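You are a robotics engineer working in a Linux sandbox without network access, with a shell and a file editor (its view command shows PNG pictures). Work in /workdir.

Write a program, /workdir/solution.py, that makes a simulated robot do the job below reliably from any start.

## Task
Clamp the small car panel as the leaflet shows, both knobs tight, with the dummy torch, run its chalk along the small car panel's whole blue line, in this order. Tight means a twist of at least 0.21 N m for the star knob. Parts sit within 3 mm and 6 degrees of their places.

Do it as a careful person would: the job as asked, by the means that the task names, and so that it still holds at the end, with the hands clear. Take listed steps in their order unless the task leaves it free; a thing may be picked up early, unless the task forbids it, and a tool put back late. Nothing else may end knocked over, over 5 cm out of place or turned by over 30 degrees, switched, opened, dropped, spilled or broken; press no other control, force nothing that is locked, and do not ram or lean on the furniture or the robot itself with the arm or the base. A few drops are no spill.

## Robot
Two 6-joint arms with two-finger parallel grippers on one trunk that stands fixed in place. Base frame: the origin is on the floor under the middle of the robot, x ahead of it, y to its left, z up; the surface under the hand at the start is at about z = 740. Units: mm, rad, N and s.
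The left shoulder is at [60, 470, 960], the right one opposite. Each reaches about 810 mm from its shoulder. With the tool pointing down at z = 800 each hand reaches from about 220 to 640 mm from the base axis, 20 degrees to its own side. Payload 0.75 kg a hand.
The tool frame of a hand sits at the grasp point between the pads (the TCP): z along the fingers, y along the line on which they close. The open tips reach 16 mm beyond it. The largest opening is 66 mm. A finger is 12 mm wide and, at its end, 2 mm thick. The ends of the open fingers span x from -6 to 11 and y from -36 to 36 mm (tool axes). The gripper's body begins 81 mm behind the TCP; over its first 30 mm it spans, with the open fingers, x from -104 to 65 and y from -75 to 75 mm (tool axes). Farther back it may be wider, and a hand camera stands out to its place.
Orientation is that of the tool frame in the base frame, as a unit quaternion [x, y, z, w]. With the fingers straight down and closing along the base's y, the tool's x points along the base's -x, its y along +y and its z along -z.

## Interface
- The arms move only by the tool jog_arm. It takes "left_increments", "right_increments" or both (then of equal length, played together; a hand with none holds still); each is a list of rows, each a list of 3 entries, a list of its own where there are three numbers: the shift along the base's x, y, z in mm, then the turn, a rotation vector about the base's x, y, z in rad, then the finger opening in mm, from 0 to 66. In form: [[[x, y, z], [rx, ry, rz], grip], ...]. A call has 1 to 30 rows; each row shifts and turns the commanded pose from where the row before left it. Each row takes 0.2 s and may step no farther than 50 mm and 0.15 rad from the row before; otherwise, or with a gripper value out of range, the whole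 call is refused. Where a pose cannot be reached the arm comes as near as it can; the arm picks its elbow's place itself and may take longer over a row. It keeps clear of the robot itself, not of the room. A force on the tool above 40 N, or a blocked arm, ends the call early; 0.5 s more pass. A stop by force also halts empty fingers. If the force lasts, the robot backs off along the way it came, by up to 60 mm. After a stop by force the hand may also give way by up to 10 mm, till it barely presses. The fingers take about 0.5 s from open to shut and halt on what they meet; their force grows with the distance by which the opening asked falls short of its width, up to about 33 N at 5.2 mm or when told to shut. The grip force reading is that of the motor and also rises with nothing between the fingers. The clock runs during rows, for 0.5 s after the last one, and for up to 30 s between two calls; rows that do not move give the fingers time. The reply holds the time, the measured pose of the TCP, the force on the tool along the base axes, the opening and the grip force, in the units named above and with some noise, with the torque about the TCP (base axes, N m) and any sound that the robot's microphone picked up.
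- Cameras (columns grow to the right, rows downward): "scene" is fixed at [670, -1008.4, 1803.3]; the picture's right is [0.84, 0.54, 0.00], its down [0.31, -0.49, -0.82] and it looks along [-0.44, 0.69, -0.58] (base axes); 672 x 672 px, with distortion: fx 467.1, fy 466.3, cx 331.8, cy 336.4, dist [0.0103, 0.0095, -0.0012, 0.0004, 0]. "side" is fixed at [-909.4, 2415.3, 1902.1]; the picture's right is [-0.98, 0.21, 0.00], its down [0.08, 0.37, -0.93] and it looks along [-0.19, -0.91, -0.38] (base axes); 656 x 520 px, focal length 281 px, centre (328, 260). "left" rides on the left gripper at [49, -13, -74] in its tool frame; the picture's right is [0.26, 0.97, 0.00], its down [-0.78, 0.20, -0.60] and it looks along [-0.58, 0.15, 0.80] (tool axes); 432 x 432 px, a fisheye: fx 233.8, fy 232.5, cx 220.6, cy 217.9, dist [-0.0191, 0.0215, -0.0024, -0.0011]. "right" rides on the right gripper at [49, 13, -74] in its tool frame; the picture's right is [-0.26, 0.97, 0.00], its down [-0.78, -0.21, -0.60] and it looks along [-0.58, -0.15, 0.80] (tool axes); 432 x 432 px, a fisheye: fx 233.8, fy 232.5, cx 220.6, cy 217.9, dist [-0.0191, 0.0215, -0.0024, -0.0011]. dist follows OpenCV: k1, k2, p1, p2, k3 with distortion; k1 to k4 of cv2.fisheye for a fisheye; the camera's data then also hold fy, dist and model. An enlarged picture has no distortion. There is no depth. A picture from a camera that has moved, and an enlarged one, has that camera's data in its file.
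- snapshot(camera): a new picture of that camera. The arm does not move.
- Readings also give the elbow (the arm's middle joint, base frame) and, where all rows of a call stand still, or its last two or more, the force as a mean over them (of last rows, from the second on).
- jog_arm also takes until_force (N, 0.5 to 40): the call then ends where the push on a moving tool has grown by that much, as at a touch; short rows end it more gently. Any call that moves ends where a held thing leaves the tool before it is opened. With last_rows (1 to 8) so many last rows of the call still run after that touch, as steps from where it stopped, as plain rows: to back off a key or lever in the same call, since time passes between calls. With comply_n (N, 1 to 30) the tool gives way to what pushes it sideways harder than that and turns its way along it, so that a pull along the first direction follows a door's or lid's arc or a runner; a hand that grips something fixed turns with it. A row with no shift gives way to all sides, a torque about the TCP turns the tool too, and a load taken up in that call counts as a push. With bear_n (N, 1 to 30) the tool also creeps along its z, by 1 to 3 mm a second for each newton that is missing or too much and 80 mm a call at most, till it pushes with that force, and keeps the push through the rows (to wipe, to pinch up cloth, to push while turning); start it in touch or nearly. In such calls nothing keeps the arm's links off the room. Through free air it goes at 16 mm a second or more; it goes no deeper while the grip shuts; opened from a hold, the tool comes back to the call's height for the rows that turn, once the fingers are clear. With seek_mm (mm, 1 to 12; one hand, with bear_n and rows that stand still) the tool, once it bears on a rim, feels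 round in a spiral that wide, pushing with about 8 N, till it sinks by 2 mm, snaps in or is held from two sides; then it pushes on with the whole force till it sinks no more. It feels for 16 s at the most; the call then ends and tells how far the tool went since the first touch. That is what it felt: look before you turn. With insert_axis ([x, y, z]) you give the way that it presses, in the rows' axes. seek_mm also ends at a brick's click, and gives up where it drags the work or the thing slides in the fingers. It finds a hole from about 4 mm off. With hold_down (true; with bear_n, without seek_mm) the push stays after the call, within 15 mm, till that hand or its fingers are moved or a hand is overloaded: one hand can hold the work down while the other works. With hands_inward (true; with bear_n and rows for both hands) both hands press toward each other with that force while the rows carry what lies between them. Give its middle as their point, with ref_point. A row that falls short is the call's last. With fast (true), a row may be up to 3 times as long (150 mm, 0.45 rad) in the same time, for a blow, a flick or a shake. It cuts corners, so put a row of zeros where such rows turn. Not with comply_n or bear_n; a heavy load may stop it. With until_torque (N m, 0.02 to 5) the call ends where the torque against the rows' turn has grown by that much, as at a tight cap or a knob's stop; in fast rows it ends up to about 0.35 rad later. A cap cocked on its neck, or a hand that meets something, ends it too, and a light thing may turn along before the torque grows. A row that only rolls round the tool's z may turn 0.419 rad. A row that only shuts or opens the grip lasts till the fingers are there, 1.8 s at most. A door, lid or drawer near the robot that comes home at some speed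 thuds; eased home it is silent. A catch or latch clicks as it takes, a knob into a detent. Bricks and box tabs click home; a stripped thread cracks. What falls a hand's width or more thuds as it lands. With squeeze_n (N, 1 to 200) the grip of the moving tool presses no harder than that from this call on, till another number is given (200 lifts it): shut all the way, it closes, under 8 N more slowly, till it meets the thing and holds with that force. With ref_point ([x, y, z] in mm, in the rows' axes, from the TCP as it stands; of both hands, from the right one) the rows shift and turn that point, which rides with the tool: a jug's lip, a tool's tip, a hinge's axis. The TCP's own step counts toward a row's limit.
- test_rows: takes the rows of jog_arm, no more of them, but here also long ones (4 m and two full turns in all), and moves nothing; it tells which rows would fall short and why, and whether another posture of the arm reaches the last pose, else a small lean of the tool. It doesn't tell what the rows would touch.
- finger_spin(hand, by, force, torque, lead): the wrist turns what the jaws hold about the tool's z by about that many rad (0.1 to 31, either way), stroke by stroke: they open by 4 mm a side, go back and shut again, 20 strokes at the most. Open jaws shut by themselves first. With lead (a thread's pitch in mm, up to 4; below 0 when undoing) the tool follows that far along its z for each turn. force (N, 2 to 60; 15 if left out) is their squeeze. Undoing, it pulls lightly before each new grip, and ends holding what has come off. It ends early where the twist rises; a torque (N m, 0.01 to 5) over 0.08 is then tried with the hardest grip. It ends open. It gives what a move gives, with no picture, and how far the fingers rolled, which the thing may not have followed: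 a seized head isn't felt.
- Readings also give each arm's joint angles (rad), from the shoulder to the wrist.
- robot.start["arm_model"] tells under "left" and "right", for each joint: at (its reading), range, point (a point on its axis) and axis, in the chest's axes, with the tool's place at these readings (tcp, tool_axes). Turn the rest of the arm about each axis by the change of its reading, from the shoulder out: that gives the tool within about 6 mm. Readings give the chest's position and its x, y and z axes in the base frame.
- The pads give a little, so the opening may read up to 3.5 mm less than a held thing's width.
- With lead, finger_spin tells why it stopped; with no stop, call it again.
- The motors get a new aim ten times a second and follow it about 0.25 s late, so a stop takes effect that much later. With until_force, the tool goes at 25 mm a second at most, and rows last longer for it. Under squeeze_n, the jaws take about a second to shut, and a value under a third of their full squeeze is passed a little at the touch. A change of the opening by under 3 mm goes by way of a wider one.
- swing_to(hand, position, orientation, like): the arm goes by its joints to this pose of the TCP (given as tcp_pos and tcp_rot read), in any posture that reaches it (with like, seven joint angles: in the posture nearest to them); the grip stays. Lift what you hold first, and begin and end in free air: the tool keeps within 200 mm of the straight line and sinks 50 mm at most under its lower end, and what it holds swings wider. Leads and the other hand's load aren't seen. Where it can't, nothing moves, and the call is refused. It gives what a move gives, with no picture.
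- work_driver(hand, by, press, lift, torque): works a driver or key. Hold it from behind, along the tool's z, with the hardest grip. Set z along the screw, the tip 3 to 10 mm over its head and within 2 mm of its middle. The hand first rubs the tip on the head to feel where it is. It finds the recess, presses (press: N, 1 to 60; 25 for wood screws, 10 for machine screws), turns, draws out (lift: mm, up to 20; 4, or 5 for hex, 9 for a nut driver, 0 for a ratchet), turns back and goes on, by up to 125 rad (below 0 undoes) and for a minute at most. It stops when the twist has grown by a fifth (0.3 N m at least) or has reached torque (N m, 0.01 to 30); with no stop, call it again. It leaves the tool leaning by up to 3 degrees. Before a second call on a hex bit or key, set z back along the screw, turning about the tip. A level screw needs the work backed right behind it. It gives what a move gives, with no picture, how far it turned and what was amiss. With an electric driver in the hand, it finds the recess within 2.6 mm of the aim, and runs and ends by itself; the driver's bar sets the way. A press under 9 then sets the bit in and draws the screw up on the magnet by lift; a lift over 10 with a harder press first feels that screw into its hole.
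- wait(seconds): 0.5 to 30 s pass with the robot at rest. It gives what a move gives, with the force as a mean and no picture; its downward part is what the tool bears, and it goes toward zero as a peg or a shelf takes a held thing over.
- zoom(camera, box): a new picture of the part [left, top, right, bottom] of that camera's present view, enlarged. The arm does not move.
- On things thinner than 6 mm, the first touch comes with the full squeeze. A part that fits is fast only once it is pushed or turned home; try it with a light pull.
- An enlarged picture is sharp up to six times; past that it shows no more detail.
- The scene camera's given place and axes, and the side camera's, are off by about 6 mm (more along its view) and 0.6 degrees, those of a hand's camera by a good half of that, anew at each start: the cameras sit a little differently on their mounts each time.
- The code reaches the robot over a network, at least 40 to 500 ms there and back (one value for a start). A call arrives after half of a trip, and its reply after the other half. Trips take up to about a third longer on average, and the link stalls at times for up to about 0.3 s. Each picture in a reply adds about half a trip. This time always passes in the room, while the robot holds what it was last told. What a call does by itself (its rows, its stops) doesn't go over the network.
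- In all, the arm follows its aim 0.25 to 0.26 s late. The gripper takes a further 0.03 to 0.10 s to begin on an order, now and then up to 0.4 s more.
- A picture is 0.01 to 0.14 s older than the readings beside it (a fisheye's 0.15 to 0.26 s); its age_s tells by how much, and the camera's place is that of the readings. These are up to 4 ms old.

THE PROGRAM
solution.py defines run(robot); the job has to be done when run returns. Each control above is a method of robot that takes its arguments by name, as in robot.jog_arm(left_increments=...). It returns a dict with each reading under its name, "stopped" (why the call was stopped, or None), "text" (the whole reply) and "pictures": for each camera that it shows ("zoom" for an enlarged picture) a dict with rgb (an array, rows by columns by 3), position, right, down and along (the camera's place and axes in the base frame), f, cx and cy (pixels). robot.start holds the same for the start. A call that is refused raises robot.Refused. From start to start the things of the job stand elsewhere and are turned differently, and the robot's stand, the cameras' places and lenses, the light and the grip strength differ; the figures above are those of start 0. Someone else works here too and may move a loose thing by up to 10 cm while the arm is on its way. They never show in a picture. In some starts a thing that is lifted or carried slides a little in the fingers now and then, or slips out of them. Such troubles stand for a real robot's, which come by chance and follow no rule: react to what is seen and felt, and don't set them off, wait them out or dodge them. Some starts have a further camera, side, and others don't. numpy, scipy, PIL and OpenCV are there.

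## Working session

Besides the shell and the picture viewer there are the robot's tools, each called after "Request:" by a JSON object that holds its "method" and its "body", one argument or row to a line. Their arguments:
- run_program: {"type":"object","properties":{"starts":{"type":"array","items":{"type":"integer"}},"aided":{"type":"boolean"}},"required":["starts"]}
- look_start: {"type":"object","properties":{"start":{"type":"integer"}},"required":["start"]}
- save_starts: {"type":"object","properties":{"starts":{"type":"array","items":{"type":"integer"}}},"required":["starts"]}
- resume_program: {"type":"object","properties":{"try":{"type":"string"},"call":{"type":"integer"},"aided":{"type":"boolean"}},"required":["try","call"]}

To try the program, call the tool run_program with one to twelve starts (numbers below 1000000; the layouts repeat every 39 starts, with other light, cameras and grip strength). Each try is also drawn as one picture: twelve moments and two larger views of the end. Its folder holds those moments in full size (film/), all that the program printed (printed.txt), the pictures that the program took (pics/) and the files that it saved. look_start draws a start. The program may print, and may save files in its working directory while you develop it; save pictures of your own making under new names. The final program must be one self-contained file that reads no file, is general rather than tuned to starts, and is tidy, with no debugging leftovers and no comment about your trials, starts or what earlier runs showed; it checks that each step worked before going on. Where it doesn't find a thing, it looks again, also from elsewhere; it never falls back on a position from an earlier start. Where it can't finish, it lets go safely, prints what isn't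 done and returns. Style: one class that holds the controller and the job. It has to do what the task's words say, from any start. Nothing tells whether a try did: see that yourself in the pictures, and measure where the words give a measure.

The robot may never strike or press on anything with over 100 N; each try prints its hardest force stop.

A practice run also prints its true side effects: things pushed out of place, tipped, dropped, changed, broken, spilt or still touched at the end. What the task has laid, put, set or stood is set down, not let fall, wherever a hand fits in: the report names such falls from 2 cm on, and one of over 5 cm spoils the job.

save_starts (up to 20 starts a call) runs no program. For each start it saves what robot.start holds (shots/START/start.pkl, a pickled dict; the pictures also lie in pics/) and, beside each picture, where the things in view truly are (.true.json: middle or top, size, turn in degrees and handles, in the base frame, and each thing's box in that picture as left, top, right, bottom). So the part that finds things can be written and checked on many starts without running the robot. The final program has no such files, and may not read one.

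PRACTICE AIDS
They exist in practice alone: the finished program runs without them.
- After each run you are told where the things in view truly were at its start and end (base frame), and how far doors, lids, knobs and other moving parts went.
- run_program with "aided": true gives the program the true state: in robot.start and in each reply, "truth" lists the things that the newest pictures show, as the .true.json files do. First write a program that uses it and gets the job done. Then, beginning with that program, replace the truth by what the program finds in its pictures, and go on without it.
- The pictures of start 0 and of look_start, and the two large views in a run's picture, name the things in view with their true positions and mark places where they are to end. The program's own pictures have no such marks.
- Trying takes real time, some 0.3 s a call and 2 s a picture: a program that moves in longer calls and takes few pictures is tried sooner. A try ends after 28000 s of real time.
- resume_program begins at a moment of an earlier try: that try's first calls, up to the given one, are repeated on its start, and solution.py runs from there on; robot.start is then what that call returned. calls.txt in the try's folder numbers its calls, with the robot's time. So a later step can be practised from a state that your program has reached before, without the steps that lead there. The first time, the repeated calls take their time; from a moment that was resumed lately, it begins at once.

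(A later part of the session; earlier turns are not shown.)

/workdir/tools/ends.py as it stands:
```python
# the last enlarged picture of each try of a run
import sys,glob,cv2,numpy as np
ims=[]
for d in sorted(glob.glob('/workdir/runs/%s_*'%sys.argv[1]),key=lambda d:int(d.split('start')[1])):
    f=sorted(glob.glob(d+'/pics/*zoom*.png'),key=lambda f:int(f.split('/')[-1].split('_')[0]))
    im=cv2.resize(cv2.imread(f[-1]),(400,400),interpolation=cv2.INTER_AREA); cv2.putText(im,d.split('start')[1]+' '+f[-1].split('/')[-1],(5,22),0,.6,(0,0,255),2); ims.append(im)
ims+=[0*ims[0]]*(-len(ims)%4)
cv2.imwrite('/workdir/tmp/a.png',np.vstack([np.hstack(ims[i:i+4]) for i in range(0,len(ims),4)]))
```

Request:
{"method": "run_program", "body": {
  "starts": [41,81,84,51,53,55,58,40,110,113]
}}

```text
start 41: the program ran to its end; ended at 1717 s after 1354 calls; force stops 0; side effects: none; picture: runs/052_start41/film.png
truly, at the start (base frame, mm): trim jig middle [532.0, 37.0, 777.0], turned -93.0 degrees; jig rail middle [439.0, 423.0, 756.0], turned -92.0 degrees; locating pin middle [300.0, 164.0, 758.0], turned -24.0 degrees; jig rail middle [437.0, 348.0, 756.0], turned -92.0 degrees; locating pin middle [334.0, 144.0, 758.0], turned -34.0 degrees; small car panel middle [585.0, 348.0, 771.0], turned -92.0 degrees; jig strap middle [645.0, -275.0, 746.0], turned -12.0 degrees; jig strap middle [334.0, -365.0, 746.0], turned -135.0 degrees; thrust collar middle [507.0, -166.0, 749.0], turned -71.0 degrees; star knob middle [336.0, -9.0, 751.0], turned 1.0 degrees; star knob middle [488.0, -225.0, 756.0], turned -5.0 degrees; dummy torch middle [554.0, -275.0, 810.0], turned -90.0 degrees; blue clamp tray middle [470.0, -235.0, 772.0], turned -90.0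 degrees; black plug middle [543.0, -545.0, 749.0], turned -90.0 degrees; black hose middle [408.0, -595.0, 744.0]; blue panel tray middle [485.0, 351.0, 749.0], turned -92.0 degrees
truly, at the end (base frame, mm): trim jig middle [531.0, 38.0, 777.0], turned -92.0 degrees; jig rail middle [526.0, -64.0, 766.0], turned -92.0 degrees; locating pin middle [513.0, -63.0, 773.0], turned 20.0 degrees; jig rail middle [535.0, 140.0, 766.0], turned -92.0 degrees; locating pin middle [521.0, 140.0, 773.0], turned -65.0 degrees; small car panel middle [518.0, 39.0, 801.0], turned -92.0 degrees; jig strap middle [572.0, -66.0, 783.0], turned -92.0 degrees; jig strap middle [581.0, 138.0, 783.0], turned -92.0 degrees; thrust collar middle [574.0, -65.0, 793.0], turned -71.0 degrees; thrust collar middle [583.0, 138.0, 793.0], turned -72.0 degrees; star knob middle [582.0, 138.0, 808.0], turned -67.0 degrees; star knob middle [574.0, -66.0, 808.0], turned 89.0 degrees; dummy torch middle [556.0, -275.0, 810.0], turned -81.0 degrees; black hose middle [408.0, -595.0, 744.0]; blue panel tray middle [485.0, 351.0, 749.0], turned -92.0 degrees; black plug middle [543.0, -545.0, 749.0], turned -90.0 degrees
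a knob is tight, at 0.40 N m
a knob is tight, at 0.43 N m
the blue line is seen to be chalked from end to end

start 81: the program ran to its end; ended at 1596 s after 1188 calls; force stops 0; side effects: none; picture: runs/052_start81/film.png
truly, at the start (base frame, mm): trim jig middle [520.0, 28.0, 777.0], turned -89.0 degrees; jig rail middle [420.0, 437.0, 756.0], turned -89.0 degrees; locating pin middle [292.0, 91.0, 758.0], turned 16.0 degrees; jig rail middle [435.0, 371.0, 756.0], turned -91.0 degrees; locating pin middle [349.0, 310.0, 763.0], turned 161.0 degrees; small car panel middle [583.0, 374.0, 771.0], turned -91.0 degrees; jig strap middle [341.0, -46.0, 746.0], turned 82.0 degrees; jig strap middle [315.0, -148.0, 746.0], turned 155.0 degrees; thrust collar middle [343.0, -373.0, 744.0], turned -180.0 degrees; thrust collar middle [474.0, -307.0, 749.0], turned 21.0 degrees; star knob middle [371.0, 127.0, 751.0], turned -22.0 degrees; star knob middle [363.0, -237.0, 756.0], turned 151.0 degrees; dummy torch middle [554.0, -275.0, 810.0], turned -90.0 degrees; blue clamp tray middle [470.0, -235.0, 772.0], turned -90.0 degrees; blue panel tray middle [483.0, 375.0, 749.0], turned -91.0 degrees
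truly, at the end (base frame, mm): trim jig middle [520.0, 28.0, 777.0], turned -89.0 degrees; jig rail middle [521.0, -74.0, 766.0], turned -89.0 degrees; locating pin middle [507.0, -74.0, 773.0], turned -9.0 degrees; jig rail middle [519.0, 130.0, 766.0], turned -89.0 degrees; locating pin middle [504.0, 130.0, 773.0], turned -104.0 degrees; small car panel middle [506.0, 28.0, 801.0], turned -89.0 degrees; jig strap middle [568.0, -73.0, 783.0], turned -89.0 degrees; jig strap middle [565.0, 130.0, 783.0], turned -89.0 degrees; thrust collar middle [569.0, -73.0, 793.0], turned -113.0 degrees; thrust collar middle [566.0, 131.0, 793.0], turned 24.0 degrees; star knob middle [566.0, 131.0, 808.0], turned -80.0 degrees; star knob middle [569.0, -73.0, 808.0], turned 177.0 degrees; dummy torch middle [555.0, -276.0, 810.0], turned -91.0 degrees; black hose middle [408.0, -595.0, 744.0]; blue panel tray middle [483.0, 375.0, 749.0], turned -91.0 degrees; black plug middle [543.0, -545.0, 749.0], turned -90.0 degrees
a knob is tight, at 0.34 N m
a knob is tight, at 0.45 N m
the blue line is seen to be chalked from end to end

start 84: the program ran to its end; ended at 1876 s after 1096 calls; force stops 0; side effects: none; picture: runs/052_start84/film.png
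truly, at the start (base frame, mm): trim jig middle [455.0, 95.0, 777.0], turned -90.0 degrees; jig rail middle [382.0, 470.0, 756.0], turned 38.0 degrees; locating pin middle [289.0, -22.0, 758.0], turned -71.0 degrees; jig rail middle [305.0, 167.0, 751.0], turned 175.0 degrees; locating pin middle [457.0, 363.0, 763.0], turned -179.0 degrees; small car panel middle [516.0, 452.0, 771.0], turned -86.0 degrees; jig strap middle [389.0, -368.0, 746.0], turned 36.0 degrees; jig strap middle [319.0, -201.0, 751.0], turned -159.0 degrees; thrust collar middle [258.0, 19.0, 744.0], turned -134.0 degrees; thrust collar middle [598.0, -74.0, 744.0], turned -89.0 degrees; star knob middle [438.0, -239.0, 756.0], turned -145.0 degrees; star knob middle [300.0, -315.0, 751.0], turned 46.0 degrees; dummy torch middle [511.0, -215.0, 810.0], turned -90.0 degrees; blue clamp tray middle [427.0, -176.0, 772.0], turned -90.0 degrees; black plug middle [493.0, -495.0, 749.0], turned -90.0 degrees; black hose middle [358.0, -545.0, 744.0]
truly, at the end (base frame, mm): trim jig middle [455.0, 95.0, 777.0], turned -90.0 degrees; jig rail middle [455.0, 197.0, 766.0], turned -90.0 degrees; locating pin middle [441.0, -7.0, 773.0], turned -26.0 degrees; jig rail middle [455.0, -7.0, 766.0], turned -90.0 degrees; locating pin middle [441.0, 197.0, 773.0], turned 91.0 degrees; small car panel middle [441.0, 94.0, 801.0], turned 90.0 degrees; jig strap middle [501.0, -8.0, 783.0], turned -90.0 degrees; jig strap middle [501.0, 197.0, 783.0], turned -89.0 degrees; thrust collar middle [503.0, 196.0, 793.0], turned 45.0 degrees; thrust collar middle [502.0, -7.0, 793.0], turned -112.0 degrees; star knob middle [502.0, -7.0, 808.0], turned -102.0 degrees; star knob middle [502.0, 197.0, 808.0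], turned -57.0 degrees; dummy torch middle [514.0, -216.0, 810.0], turned -98.0 degrees; black hose middle [358.0, -545.0, 744.0]; blue panel tray middle [417.0, 445.0, 749.0], turned -86.0 degrees; black plug middle [493.0, -495.0, 749.0], turned -90.0 degrees
the strap left the fingers; trying again
the strap left the fingers; trying again
a knob is tight, at 0.39 N m
a knob is tight, at 0.42 N m
the blue line is seen to be chalked from end to end

start 51: the program ran to its end; ended at 2272 s after 1272 calls; force stops 0; side effects: none; picture: runs/052_start51/film.png
truly, at the start (base frame, mm): trim jig middle [522.0, 38.0, 777.0], turned -88.0 degrees; jig rail middle [428.0, 445.0, 756.0], turned -85.0 degrees; locating pin middle [338.0, 482.0, 763.0], turned 71.0 degrees; jig rail middle [435.0, 370.0, 756.0], turned -85.0 degrees; locating pin middle [524.0, 286.0, 763.0], turned 17.0 degrees; small car panel middle [581.0, 388.0, 771.0], turned -85.0 degrees; jig strap middle [339.0, 84.0, 746.0], turned -59.0 degrees; jig strap middle [329.0, -81.0, 746.0], turned 146.0 degrees; thrust collar middle [367.0, -253.0, 749.0], turned 6.0 degrees; thrust collar middle [333.0, -384.0, 744.0], turned -164.0 degrees; star knob middle [325.0, -186.0, 752.0], turned -1.0 degrees; star knob middle [508.0, -265.0, 756.0], turned 180.0 degrees; dummy torch middle [554.0, -275.0, 810.0], turned -90.0 degrees; blue clamp tray middle [470.0, -235.0, 772.0], turned -90.0 degrees; blue panel tray middle [482.0, 380.0, 749.0], turned -85.0 degrees
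truly, at the end (base frame, mm): trim jig middle [522.0, 38.0, 777.0], turned -88.0 degrees; jig rail middle [524.0, -64.0, 766.0], turned -88.0 degrees; locating pin middle [503.0, 139.0, 773.0], turned 165.0 degrees; jig rail middle [517.0, 140.0, 766.0], turned -88.0 degrees; locating pin middle [510.0, -65.0, 773.0], turned 59.0 degrees; small car panel middle [507.0, 36.0, 801.0], turned -88.0 degrees; jig strap middle [565.0, 141.0, 783.0], turned -88.0 degrees; jig strap middle [571.0, -62.0, 783.0], turned -89.0 degrees; thrust collar middle [572.0, -63.0, 793.0], turned -98.0 degrees; thrust collar middle [567.0, 142.0, 793.0], turned -177.0 degrees; star knob middle [566.0, 142.0, 808.0], turned 77.0 degrees; star knob middle [572.0, -62.0, 808.0], turned -132.0 degrees; dummy torch middle [555.0, -276.0, 810.0], turned -86.0 degrees; black hose middle [408.0, -595.0, 744.0]; blue panel tray middle [482.0, 380.0, 749.0], turned -85.0 degrees; black plug middle [543.0, -545.0, 749.0], turned -90.0 degrees
a knob is tight, at 0.36 N m
a knob is tight, at 0.42 N m
the blue line is seen to be chalked from end to end

start 53: the program ran to its end; ended at 1824 s after 1286 calls; force stops 0; side effects: none; picture: runs/052_start53/film.png
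truly, at the start (base frame, mm): trim jig middle [537.0, 34.0, 777.0], turned -86.0 degrees; jig rail middle [403.0, 465.0, 756.0], turned -89.0 degrees; locating pin middle [363.0, 7.0, 758.0], turned -87.0 degrees; jig rail middle [404.0, 390.0, 756.0], turned -89.0 degrees; locating pin middle [315.0, 83.0, 758.0], turned 87.0 degrees; small car panel middle [552.0, 398.0, 771.0], turned -89.0 degrees; jig strap middle [435.0, -405.0, 746.0], turned -114.0 degrees; jig strap middle [478.0, -237.0, 751.0], turned -27.0 degrees; thrust collar middle [696.0, -199.0, 744.0], turned 63.0 degrees; thrust collar middle [383.0, -187.0, 749.0], turned 44.0 degrees; star knob middle [660.0, -271.0, 751.0], turned 122.0 degrees; star knob middle [340.0, -79.0, 751.0], turned 81.0 degrees; dummy torch middle [557.0, -286.0, 810.0], turned -91.0 degrees; blue clamp tray middle [474.0, -244.0, 772.0], turned -91.0 degrees; blue panel tray middle [452.0, 396.0, 749.0], turned -89.0 degrees; black hose middle [408.0, -595.0, 744.0]
truly, at the end (base frame, mm): trim jig middle [537.0, 34.0, 777.0], turned -86.0 degrees; jig rail middle [543.0, -67.0, 766.0], turned -86.0 degrees; locating pin middle [515.0, 135.0, 773.0], turned -7.0 degrees; jig rail middle [529.0, 136.0, 766.0], turned -86.0 degrees; locating pin middle [529.0, -68.0, 773.0], turned 60.0 degrees; small car panel middle [523.0, 34.0, 801.0], turned -86.0 degrees; jig strap middle [590.0, -64.0, 783.0], turned -86.0 degrees; jig strap middle [576.0, 139.0, 783.0], turned -86.0 degrees; thrust collar middle [591.0, -64.0, 793.0], turned 72.0 degrees; thrust collar middle [576.0, 140.0, 793.0], turned 47.0 degrees; star knob middle [591.0, -64.0, 808.0], turned 80.0 degrees; star knob middle [577.0, 139.0, 808.0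], turned 100.0 degrees; dummy torch middle [558.0, -285.0, 810.0], turned -98.0 degrees; black hose middle [408.0, -595.0, 744.0]; blue panel tray middle [452.0, 396.0, 749.0], turned -89.0 degrees; black plug middle [543.0, -545.0, 749.0], turned -90.0 degrees
the rail left the fingers; trying again
the pin is not where it was; trying again
the pin left the fingers; trying again
the pin is not where it was; trying again
a knob is tight, at 0.35 N m
a knob is tight, at 0.44 N m
the blue line is seen to be chalked from end to end

start 55: the program ran to its end; ended at 1634 s after 1067 calls; force stops 0; side effects: none; picture: runs/052_start55/film.png
truly, at the start (base frame, mm): trim jig middle [512.0, 1.0, 777.0], turned -89.0 degrees; jig rail middle [425.0, 394.0, 756.0], turned -90.0 degrees; locating pin middle [348.0, -49.0, 758.0], turned 134.0 degrees; jig rail middle [425.0, 319.0, 756.0], turned -90.0 degrees; locating pin middle [366.0, 263.0, 763.0], turned -144.0 degrees; small car panel middle [573.0, 325.0, 771.0], turned -90.0 degrees; jig strap middle [314.0, -404.0, 746.0], turned -177.0 degrees; jig strap middle [426.0, -313.0, 751.0], turned -92.0 degrees; thrust collar middle [380.0, -425.0, 744.0], turned 84.0 degrees; thrust collar middle [335.0, -98.0, 744.0], turned 56.0 degrees; star knob middle [426.0, -239.0, 756.0], turned -180.0 degrees; star knob middle [310.0, -179.0, 751.0], turned -154.0 degrees; dummy torch middle [558.0, -321.0, 810.0], turned -90.0 degrees; blue clamp tray middle [475.0, -280.0, 772.0], turned -90.0 degrees; blue panel tray middle [473.0, 324.0, 749.0], turned -90.0 degrees
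truly, at the end (base frame, mm): trim jig middle [512.0, 1.0, 777.0], turned -89.0 degrees; jig rail middle [512.0, -102.0, 766.0], turned -89.0 degrees; locating pin middle [498.0, -102.0, 773.0], turned 178.0 degrees; jig rail middle [510.0, 102.0, 766.0], turned -89.0 degrees; locating pin middle [497.0, 102.0, 773.0], turned 169.0 degrees; small car panel middle [498.0, -1.0, 801.0], turned -89.0 degrees; jig strap middle [559.0, -100.0, 783.0], turned -89.0 degrees; jig strap middle [556.0, 103.0, 783.0], turned -89.0 degrees; thrust collar middle [560.0, -100.0, 793.0], turned 34.0 degrees; thrust collar middle [558.0, 103.0, 793.0], turned 159.0 degrees; star knob middle [560.0, -101.0, 808.0], turned 107.0 degrees; star knob middle [558.0, 103.0, 808.0], turned 160.0 degrees; dummy torch middle [559.0, -322.0, 810.0], turned -94.0 degrees; black hose middle [408.0, -645.0, 744.0]; blue panel tray middle [473.0, 324.0, 749.0], turned -90.0 degrees; blue clamp tray middle [475.0, -280.0, 772.0], turned -90.0 degrees
a knob is tight, at 0.41 N m
a knob is tight, at 0.40 N m
the blue line is seen to be chalked from end to end

start 58: the program ran to its end; ended at 1530 s after 1135 calls; force stops 0; side effects: none; picture: runs/052_start58/film.png
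truly, at the start (base frame, mm): trim jig middle [495.0, 34.0, 777.0], turned -88.0 degrees; jig rail middle [446.0, 430.0, 756.0], turned -91.0 degrees; locating pin middle [325.0, 38.0, 758.0], turned -159.0 degrees; jig rail middle [445.0, 355.0, 756.0], turned -91.0 degrees; locating pin middle [291.0, 329.0, 758.0], turned 90.0 degrees; small car panel middle [593.0, 357.0, 771.0], turned -91.0 degrees; jig strap middle [458.0, -259.0, 751.0], turned 82.0 degrees; jig strap middle [657.0, -207.0, 746.0], turned 119.0 degrees; thrust collar middle [367.0, -255.0, 749.0], turned -171.0 degrees; thrust collar middle [318.0, -114.0, 744.0], turned -90.0 degrees; star knob middle [314.0, -255.0, 751.0], turned 14.0 degrees; star knob middle [337.0, -61.0, 751.0], turned 103.0 degrees; dummy torch middle [554.0, -275.0, 810.0], turned -90.0 degrees; blue clamp tray middle [470.0, -235.0, 772.0], turned -90.0 degrees
truly, at the end (base frame, mm): trim jig middle [495.0, 34.0, 777.0], turned -88.0 degrees; jig rail middle [490.0, 136.0, 766.0], turned -88.0 degrees; locating pin middle [484.0, -68.0, 773.0], turned -166.0 degrees; jig rail middle [498.0, -67.0, 766.0], turned -88.0 degrees; locating pin middle [477.0, 135.0, 773.0], turned -177.0 degrees; small car panel middle [481.0, 34.0, 801.0], turned -88.0 degrees; jig strap middle [544.0, -65.0, 783.0], turned -88.0 degrees; jig strap middle [537.0, 138.0, 783.0], turned -88.0 degrees; thrust collar middle [545.0, -66.0, 793.0], turned 86.0 degrees; thrust collar middle [537.0, 138.0, 793.0], turned -19.0 degrees; star knob middle [545.0, -66.0, 808.0], turned 46.0 degrees; star knob middle [538.0, 138.0, 808.0], turned 84.0 degrees; dummy torch middle [554.0, -275.0, 810.0], turned -87.0 degrees; black hose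 middle [408.0, -595.0, 744.0]; blue panel tray middle [493.0, 359.0, 749.0], turned -91.0 degrees; black plug middle [543.0, -545.0, 749.0], turned -90.0 degrees
the strap is not where it was; trying again
a knob is tight, at 0.38 N m
a knob is tight, at 0.46 N m
the blue line is seen to be chalked from end to end

start 40: the program ran to its end; ended at 1556 s after 1162 calls; force stops 0; side effects: none; picture: runs/052_start40/film.png
truly, at the start (base frame, mm): trim jig middle [496.0, 101.0, 777.0], turned -87.0 degrees; jig rail middle [437.0, 485.0, 756.0], turned -90.0 degrees; locating pin middle [685.0, 310.0, 758.0], turned -42.0 degrees; jig rail middle [437.0, 410.0, 756.0], turned -90.0 degrees; locating pin middle [659.0, 51.0, 758.0], turned -130.0 degrees; small car panel middle [585.0, 415.0, 771.0], turned -90.0 degrees; jig strap middle [532.0, -323.0, 746.0], turned -105.0 degrees; jig strap middle [346.0, -155.0, 751.0], turned -155.0 degrees; thrust collar middle [350.0, 53.0, 744.0], turned 117.0 degrees; thrust collar middle [355.0, -323.0, 744.0], turned 34.0 degrees; star knob middle [494.0, -95.0, 756.0], turned -102.0 degrees; star knob middle [629.0, -105.0, 751.0], turned 100.0 degrees; dummy torch middle [540.0, -214.0, 810.0], turned -88.0 degrees; blue clamp tray middle [455.0, -178.0, 772.0], turned -88.0 degrees
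truly, at the end (base frame, mm): trim jig middle [496.0, 101.0, 777.0], turned -87.0 degrees; jig rail middle [500.0, -1.0, 766.0], turned -87.0 degrees; locating pin middle [487.0, -1.0, 773.0], turned -75.0 degrees; jig rail middle [491.0, 203.0, 766.0], turned -87.0 degrees; locating pin middle [477.0, 203.0, 773.0], turned 145.0 degrees; small car panel middle [482.0, 102.0, 801.0], turned -87.0 degrees; jig strap middle [547.0, 2.0, 783.0], turned -88.0 degrees; jig strap middle [537.0, 205.0, 783.0], turned -87.0 degrees; thrust collar middle [539.0, 205.0, 793.0], turned 118.0 degrees; thrust collar middle [548.0, 1.0, 793.0], turned -51.0 degrees; star knob middle [538.0, 205.0, 808.0], turned 126.0 degrees; star knob middle [548.0, 2.0, 808.0], turned 114.0 degrees; dummy torch middle [541.0, -216.0, 810.0], turned -84.0 degrees; black hose middle [408.0, -545.0, 744.0]; blue panel tray middle [485.0, 415.0, 749.0], turned -90.0 degrees; black plug middle [543.0, -495.0, 749.0], turned -90.0 degrees
a knob is tight, at 0.34 N m
a knob is tight, at 0.37 N m
the blue line is seen to be chalked from end to end

start 110: the program ran to its end; ended at 1997 s after 1282 calls; force stops 0; side effects: none; picture: runs/052_start110/film.png
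truly, at the start (base frame, mm): trim jig middle [531.0, 37.0, 777.0], turned 169.0 degrees; jig rail middle [452.0, 404.0, 756.0], turned -91.0 degrees; locating pin middle [322.0, 282.0, 749.0], turned 98.0 degrees; jig rail middle [451.0, 329.0, 756.0], turned -91.0 degrees; locating pin middle [458.0, 530.0, 758.0], turned -52.0 degrees; small car panel middle [599.0, 332.0, 771.0], turned -91.0 degrees; jig strap middle [654.0, -184.0, 746.0], turned -120.0 degrees; jig strap middle [316.0, -45.0, 746.0], turned -30.0 degrees; thrust collar middle [427.0, -383.0, 744.0], turned -138.0 degrees; thrust collar middle [583.0, -156.0, 749.0], turned 73.0 degrees; star knob middle [379.0, -253.0, 756.0], turned 143.0 degrees; star knob middle [296.0, -244.0, 751.0], turned 11.0 degrees; dummy torch middle [554.0, -274.0, 810.0], turned -90.0 degrees; blue clamp tray middle [470.0, -235.0, 772.0], turned -90.0 degrees; blue panel tray middle [499.0, 333.0, 749.0], turned -91.0 degrees
truly, at the end (base frame, mm): trim jig middle [531.0, 37.0, 777.0], turned 169.0 degrees; jig rail middle [431.0, 57.0, 766.0], turned 169.0 degrees; locating pin middle [635.0, 32.0, 773.0], turned 74.0 degrees; jig rail middle [632.0, 18.0, 766.0], turned 169.0 degrees; locating pin middle [435.0, 70.0, 773.0], turned 131.0 degrees; small car panel middle [535.0, 50.0, 801.0], turned -11.0 degrees; jig strap middle [623.0, -27.0, 783.0], turned 169.0 degrees; jig strap middle [422.0, 11.0, 783.0], turned 169.0 degrees; thrust collar middle [622.0, -29.0, 793.0], turned 177.0 degrees; thrust collar middle [422.0, 10.0, 793.0], turned 101.0 degrees; star knob middle [622.0, -29.0, 808.0], turned -156.0 degrees; star knob middle [422.0, 10.0, 808.0], turned -80.0 degrees; dummy torch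 middle [555.0, -274.0, 810.0], turned -94.0 degrees; black hose middle [408.0, -595.0, 744.0]; blue panel tray middle [499.0, 333.0, 749.0], turned -91.0 degrees; black plug middle [543.0, -545.0, 749.0], turned -90.0 degrees
the collar left the fingers; trying again
the knob is not where it was; trying again
a knob is tight, at 0.41 N m
a knob is tight, at 0.37 N m
the blue line is seen to be chalked from end to end

start 113: the program ran to its end; ended at 1939 s after 1107 calls; force stops 0; side effects: none; picture: runs/052_start113/film.png
truly, at the start (base frame, mm): trim jig middle [455.0, -15.0, 777.0], turned -89.0 degrees; jig rail middle [397.0, 402.0, 756.0], turned -102.0 degrees; locating pin middle [376.0, 202.0, 763.0], turned 129.0 degrees; jig rail middle [396.0, 320.0, 756.0], turned -93.0 degrees; locating pin middle [306.0, 152.0, 758.0], turned 16.0 degrees; small car panel middle [544.0, 318.0, 771.0], turned -93.0 degrees; jig strap middle [437.0, -228.0, 751.0], turned 125.0 degrees; jig strap middle [483.0, -425.0, 746.0], turned -17.0 degrees; thrust collar middle [245.0, -274.0, 744.0], turned 150.0 degrees; thrust collar middle [299.0, -294.0, 749.0], turned -112.0 degrees; star knob middle [286.0, 7.0, 751.0], turned 20.0 degrees; star knob middle [278.0, -108.0, 751.0], turned -109.0 degrees; dummy torch middle [504.0, -325.0, 810.0], turned -90.0 degrees; blue panel tray middle [444.0, 322.0, 749.0], turned -93.0 degrees; blue clamp tray middle [420.0, -285.0, 772.0], turned -90.0 degrees; jig leaflet middle [731.0, -60.0, 873.0], turned -88.0 degrees
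truly, at the end (base frame, mm): trim jig middle [455.0, -15.0, 777.0], turned -89.0 degrees; jig rail middle [453.0, 86.0, 766.0], turned -89.0 degrees; locating pin middle [440.0, 86.0, 773.0], turned -156.0 degrees; jig rail middle [455.0, -117.0, 766.0], turned -89.0 degrees; locating pin middle [442.0, -118.0, 773.0], turned -101.0 degrees; small car panel middle [441.0, -17.0, 801.0], turned -89.0 degrees; jig strap middle [500.0, 88.0, 783.0], turned -89.0 degrees; jig strap middle [502.0, -116.0, 783.0], turned -90.0 degrees; thrust collar middle [504.0, -116.0, 793.0], turned 22.0 degrees; thrust collar middle [501.0, 87.0, 793.0], turned 158.0 degrees; star knob middle [501.0, 87.0, 808.0], turned -86.0 degrees; star knob middle [503.0, -117.0, 808.0], turned 124.0 degrees; dummy torch middle [505.0, -324.0, 810.0], turned -90.0 degrees; black hose middle [358.0, -645.0, 744.0]; blue panel tray middle [444.0, 322.0, 749.0], turned -93.0 degrees; blue clamp tray middle [420.0, -285.0, 772.0], turned -90.0 degrees
a knob is tight, at 0.42 N m
a knob is tight, at 0.38 N m
the blue line is seen to be chalked from end to end
```

```bash
cd /workdir && cmp solution.py dev/release_052.py && echo same && python3 tools/ends.py 052 && ls -la tmp/a.png && wc -l solution.py
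```

```text
same
-rw-r--r-- 1 agent agent 2027558 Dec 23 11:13 tmp/a.png
2202 solution.py
```

View /workdir/tmp/a.png

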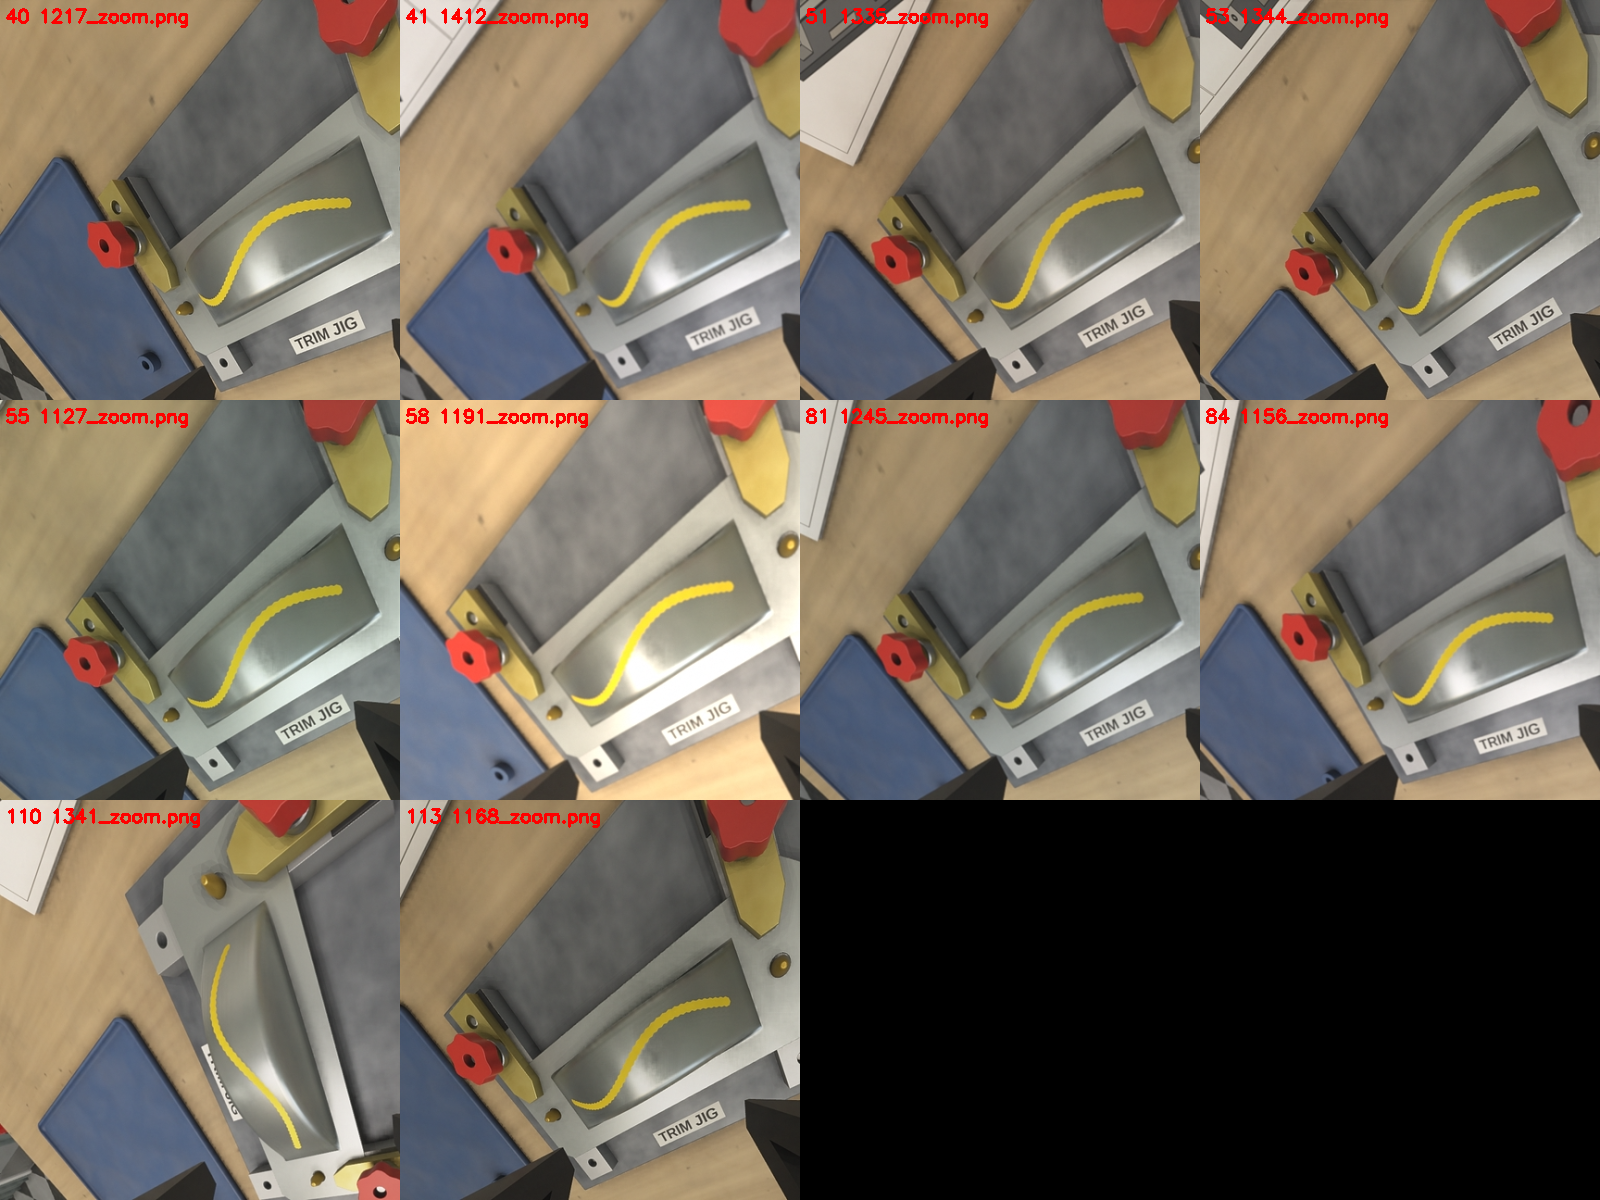

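```bash
cd /workdir && cat tools/ends.py; ls; ls -d */052* 2>/dev/null | head -20
```

```text
# the last enlarged picture of each try of a run
import sys,glob,cv2,numpy as np
ims=[]
for d in sorted(glob.glob('/workdir/runs/%s_*'%sys.argv[1]),key=lambda d:int(d.split('start')[1])):
    f=sorted(glob.glob(d+'/pics/*zoom*.png'),key=lambda f:int(f.split('/')[-1].split('_')[0]))
    im=cv2.resize(cv2.imread(f[-1]),(400,400),interpolation=cv2.INTER_AREA); cv2.putText(im,d.split('start')[1]+' '+f[-1].split('/')[-1],(5,22),0,.6,(0,0,255),2); ims.append(im)
ims+=[0*ims[0]]*(-len(ims)%4)
cv2.imwrite('/workdir/tmp/a.png',np.vstack([np.hstack(ims[i:i+4]) for i in range(0,len(ims),4)]))
build.sh
dev
pics
release.sh
runs
shots
solution.py
src
src_031
src_035
src_036
src_037
src_038
src_044
src_045
src_046
src_052
start0
tmp
tools
runs/052_start110
runs/052_start113
runs/052_start40
runs/052_start41
runs/052_start51
runs/052_start53
runs/052_start55
runs/052_start58
runs/052_start81
runs/052_start84
```

```bash
cd /workdir && python3 -m py_compile solution.py && echo compiled; grep -nE "open\(|imwrite|imread|np\.save|np\.load|pickle|truth|\.save\(|TODO|debug|DEBUG" solution.py | head; echo ---; grep -nE "^(class|def|import|from) " solution.py; echo ---; grep -niE "#.*(start [0-9]|run [0-9]|trial|earlier run)" solution.py | head; echo ---; for d in runs/052_*; do echo "== $d"; cat $d/printed.txt | head -40; done; ls runs/052_start84
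```

```text
compiled
---
5:from copy import copy
6:from types import SimpleNamespace as Bag
8:import cv2
9:import numpy as np
10:from scipy.optimize import least_squares
11:from scipy.spatial import ConvexHull
12:from scipy.spatial.transform import Rotation
21:def shift(x=0.0, y=0.0, z=0.0):
28:def turn(axis, angle):
37:def twist(six):
44:def untwist(pose):
48:def gap(start, end):
53:def nudged(pose, six):
58:def apply(pose, points):
64:def heading(pose):
68:def lean(pose):
72:def upright(pose):
76:def spread(slide, swing, frame=np.eye(4)):
83:def grid(*axes):
87:def around(count):
102:def forward(arm, joints):
109:def wrist(arm, tool):
113:def inverse(arm, tool):
125:def levers(joints):
131:def joint_error(flaws, joints):
138:def true_tool(arm, read):
144:def motor_joints(arm, tool):
150:def lead(joints, sense, load):
158:def facing(arm, point, tilt, side=0.0, roll=0.0):
164:def strain(arm, tool):
177:def within_reach(arm, tool, limit=REACH):
182:def tipped(arm, tools, point, play, limit=REACH - 2):
198:def hand_balls(opening):
208:def forearm_points(arm, tools):
217:def circle(x, y, radius, count):
221:def box(x0, x1, y0, y1):
225:def level(outline, z):
229:def edge(points, step=1.0):
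237:def rim(outline, z, step=1.0):
241:def ring(x, y, z, radius):
246:def solid(*layers):
250:def cone(x, y, z0, z1, r0, r1):
254:def prism(outline, z0, z1, step=1.0):
259:def shape(pieces):
268:def finger_shape(opening):
286:def jig_shape():
296:def rail_shape():
302:def pin(x, foot, top, radius):
308:def blue_line(count, middle):
316:def dome(top):
325:def panel_shape():
332:def strap_shape():
337:def collar_shape():
342:def knob_shape():
351:def torch_shape():
364:def table(columns, **rows):
368:def stance(colour, size, height, period=2 * np.pi, rest=np.eye(4), better=0):
377:def lying(height, middle, angle=np.pi / 2):
381:def edgewise(colour, width, length, height):
447:def is_tight(twists):
452:def grips(kind, slanting):
467:def spins(kind):
471:def lobes(kind):
476:def perch(kind):
481:def hanging(kind, height, swing, droop=0.0):
486:def hangs(kind):
496:def attitudes(kind):
505:def stance_of(kind, pose):
510:def gape(kind):
515:def leans(thing):
519:def settled(thing):
525:def looseness(thing, slide, rock):
534:def project(picture, points):
546:def framed(picture, pixels):
553:def sample(image, pixels, method=cv2.INTER_LINEAR):
557:def hidden(eye, points, form, pose, margin):
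568:def contours(form, eye):
582:def visible(picture, form, pose, screens=()):
600:def edge_peaks(picture, bits, reach):
613:def drift(picture, bits, pose):
621:def fit(pictures, form, guess, doubt, blurs, screens=(), start=None):
653:def grain(picture):
663:def rate(picture, form, pose, moves, screens=()):
676:def distance_to(form, pose, points):
692:def cell_of(points):
698:def depth(mask):
703:def grown(mask, margin):
707:def hull_of(mask):
715:def open_view(picture):
723:def from_above(picture, layers, z):
731:def overlay(pictures, layers, z):
739:def tint(colours):
745:def coloured(picture, name):
769:def silhouette(picture, form, pose):
777:def contrast(picture, form, pose, names, known):
790:def patch(width, length, yaw, size):
797:def rectangles(mask, width, length, border, count, allowed=True):
817:class Job:
2201:def run(robot):
---
---
== runs/052_start110
the collar left the fingers; trying again
the knob is not where it was; trying again
a knob is tight, at 0.41 N m
a knob is tight, at 0.37 N m
the blue line is seen to be chalked from end to end
== runs/052_start113
a knob is tight, at 0.42 N m
a knob is tight, at 0.38 N m
the blue line is seen to be chalked from end to end
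== runs/052_start40
a knob is tight, at 0.34 N m
a knob is tight, at 0.37 N m
the blue line is seen to be chalked from end to end
== runs/052_start41
a knob is tight, at 0.40 N m
a knob is tight, at 0.43 N m
the blue line is seen to be chalked from end to end
== runs/052_start51
a knob is tight, at 0.36 N m
a knob is tight, at 0.42 N m
the blue line is seen to be chalked from end to end
== runs/052_start53
the rail left the fingers; trying again
the pin is not where it was; trying again
the pin left the fingers; trying again
the pin is not where it was; trying again
a knob is tight, at 0.35 N m
a knob is tight, at 0.44 N m
the blue line is seen to be chalked from end to end
== runs/052_start55
a knob is tight, at 0.41 N m
a knob is tight, at 0.40 N m
the blue line is seen to be chalked from end to end
== runs/052_start58
the strap is not where it was; trying again
a knob is tight, at 0.38 N m
a knob is tight, at 0.46 N m
the blue line is seen to be chalked from end to end
== runs/052_start81
a knob is tight, at 0.34 N m
a knob is tight, at 0.45 N m
the blue line is seen to be chalked from end to end
== runs/052_start84
the strap left the fingers; trying again
the strap left the fingers; trying again
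a knob is tight, at 0.39 N m
a knob is tight, at 0.42 N m
the blue line is seen to be chalked from end to end
calls.txt
film
film.png
pics
printed.txt
solution.py
```

```bash
ps -eo pid,ppid,pgid,etime,cmd | grep -iE "mem.txt|sleep" | grep -v grep | head; for j in /tmp/bash_jobs.$UID/*; do [ -f $j/rc ] || echo "open job $j $(cat $j/pid 2>/dev/null)"; done | tail -5
```

```text
14865  7222  7207       00:05 sleep 20
open job /tmp/bash_jobs.1000/19b9d19bc13f 14912
```

```bash
kill 7222; sleep 1; ps -p 7222 >/dev/null && echo "still running" || echo "memory logger stopped"
```

```text
still running
```

```bash
sleep 22; ps -o pid,stat,cmd -p 7222 || echo "memory logger stopped"
```

```text
  PID STAT CMD
memory logger stopped
```

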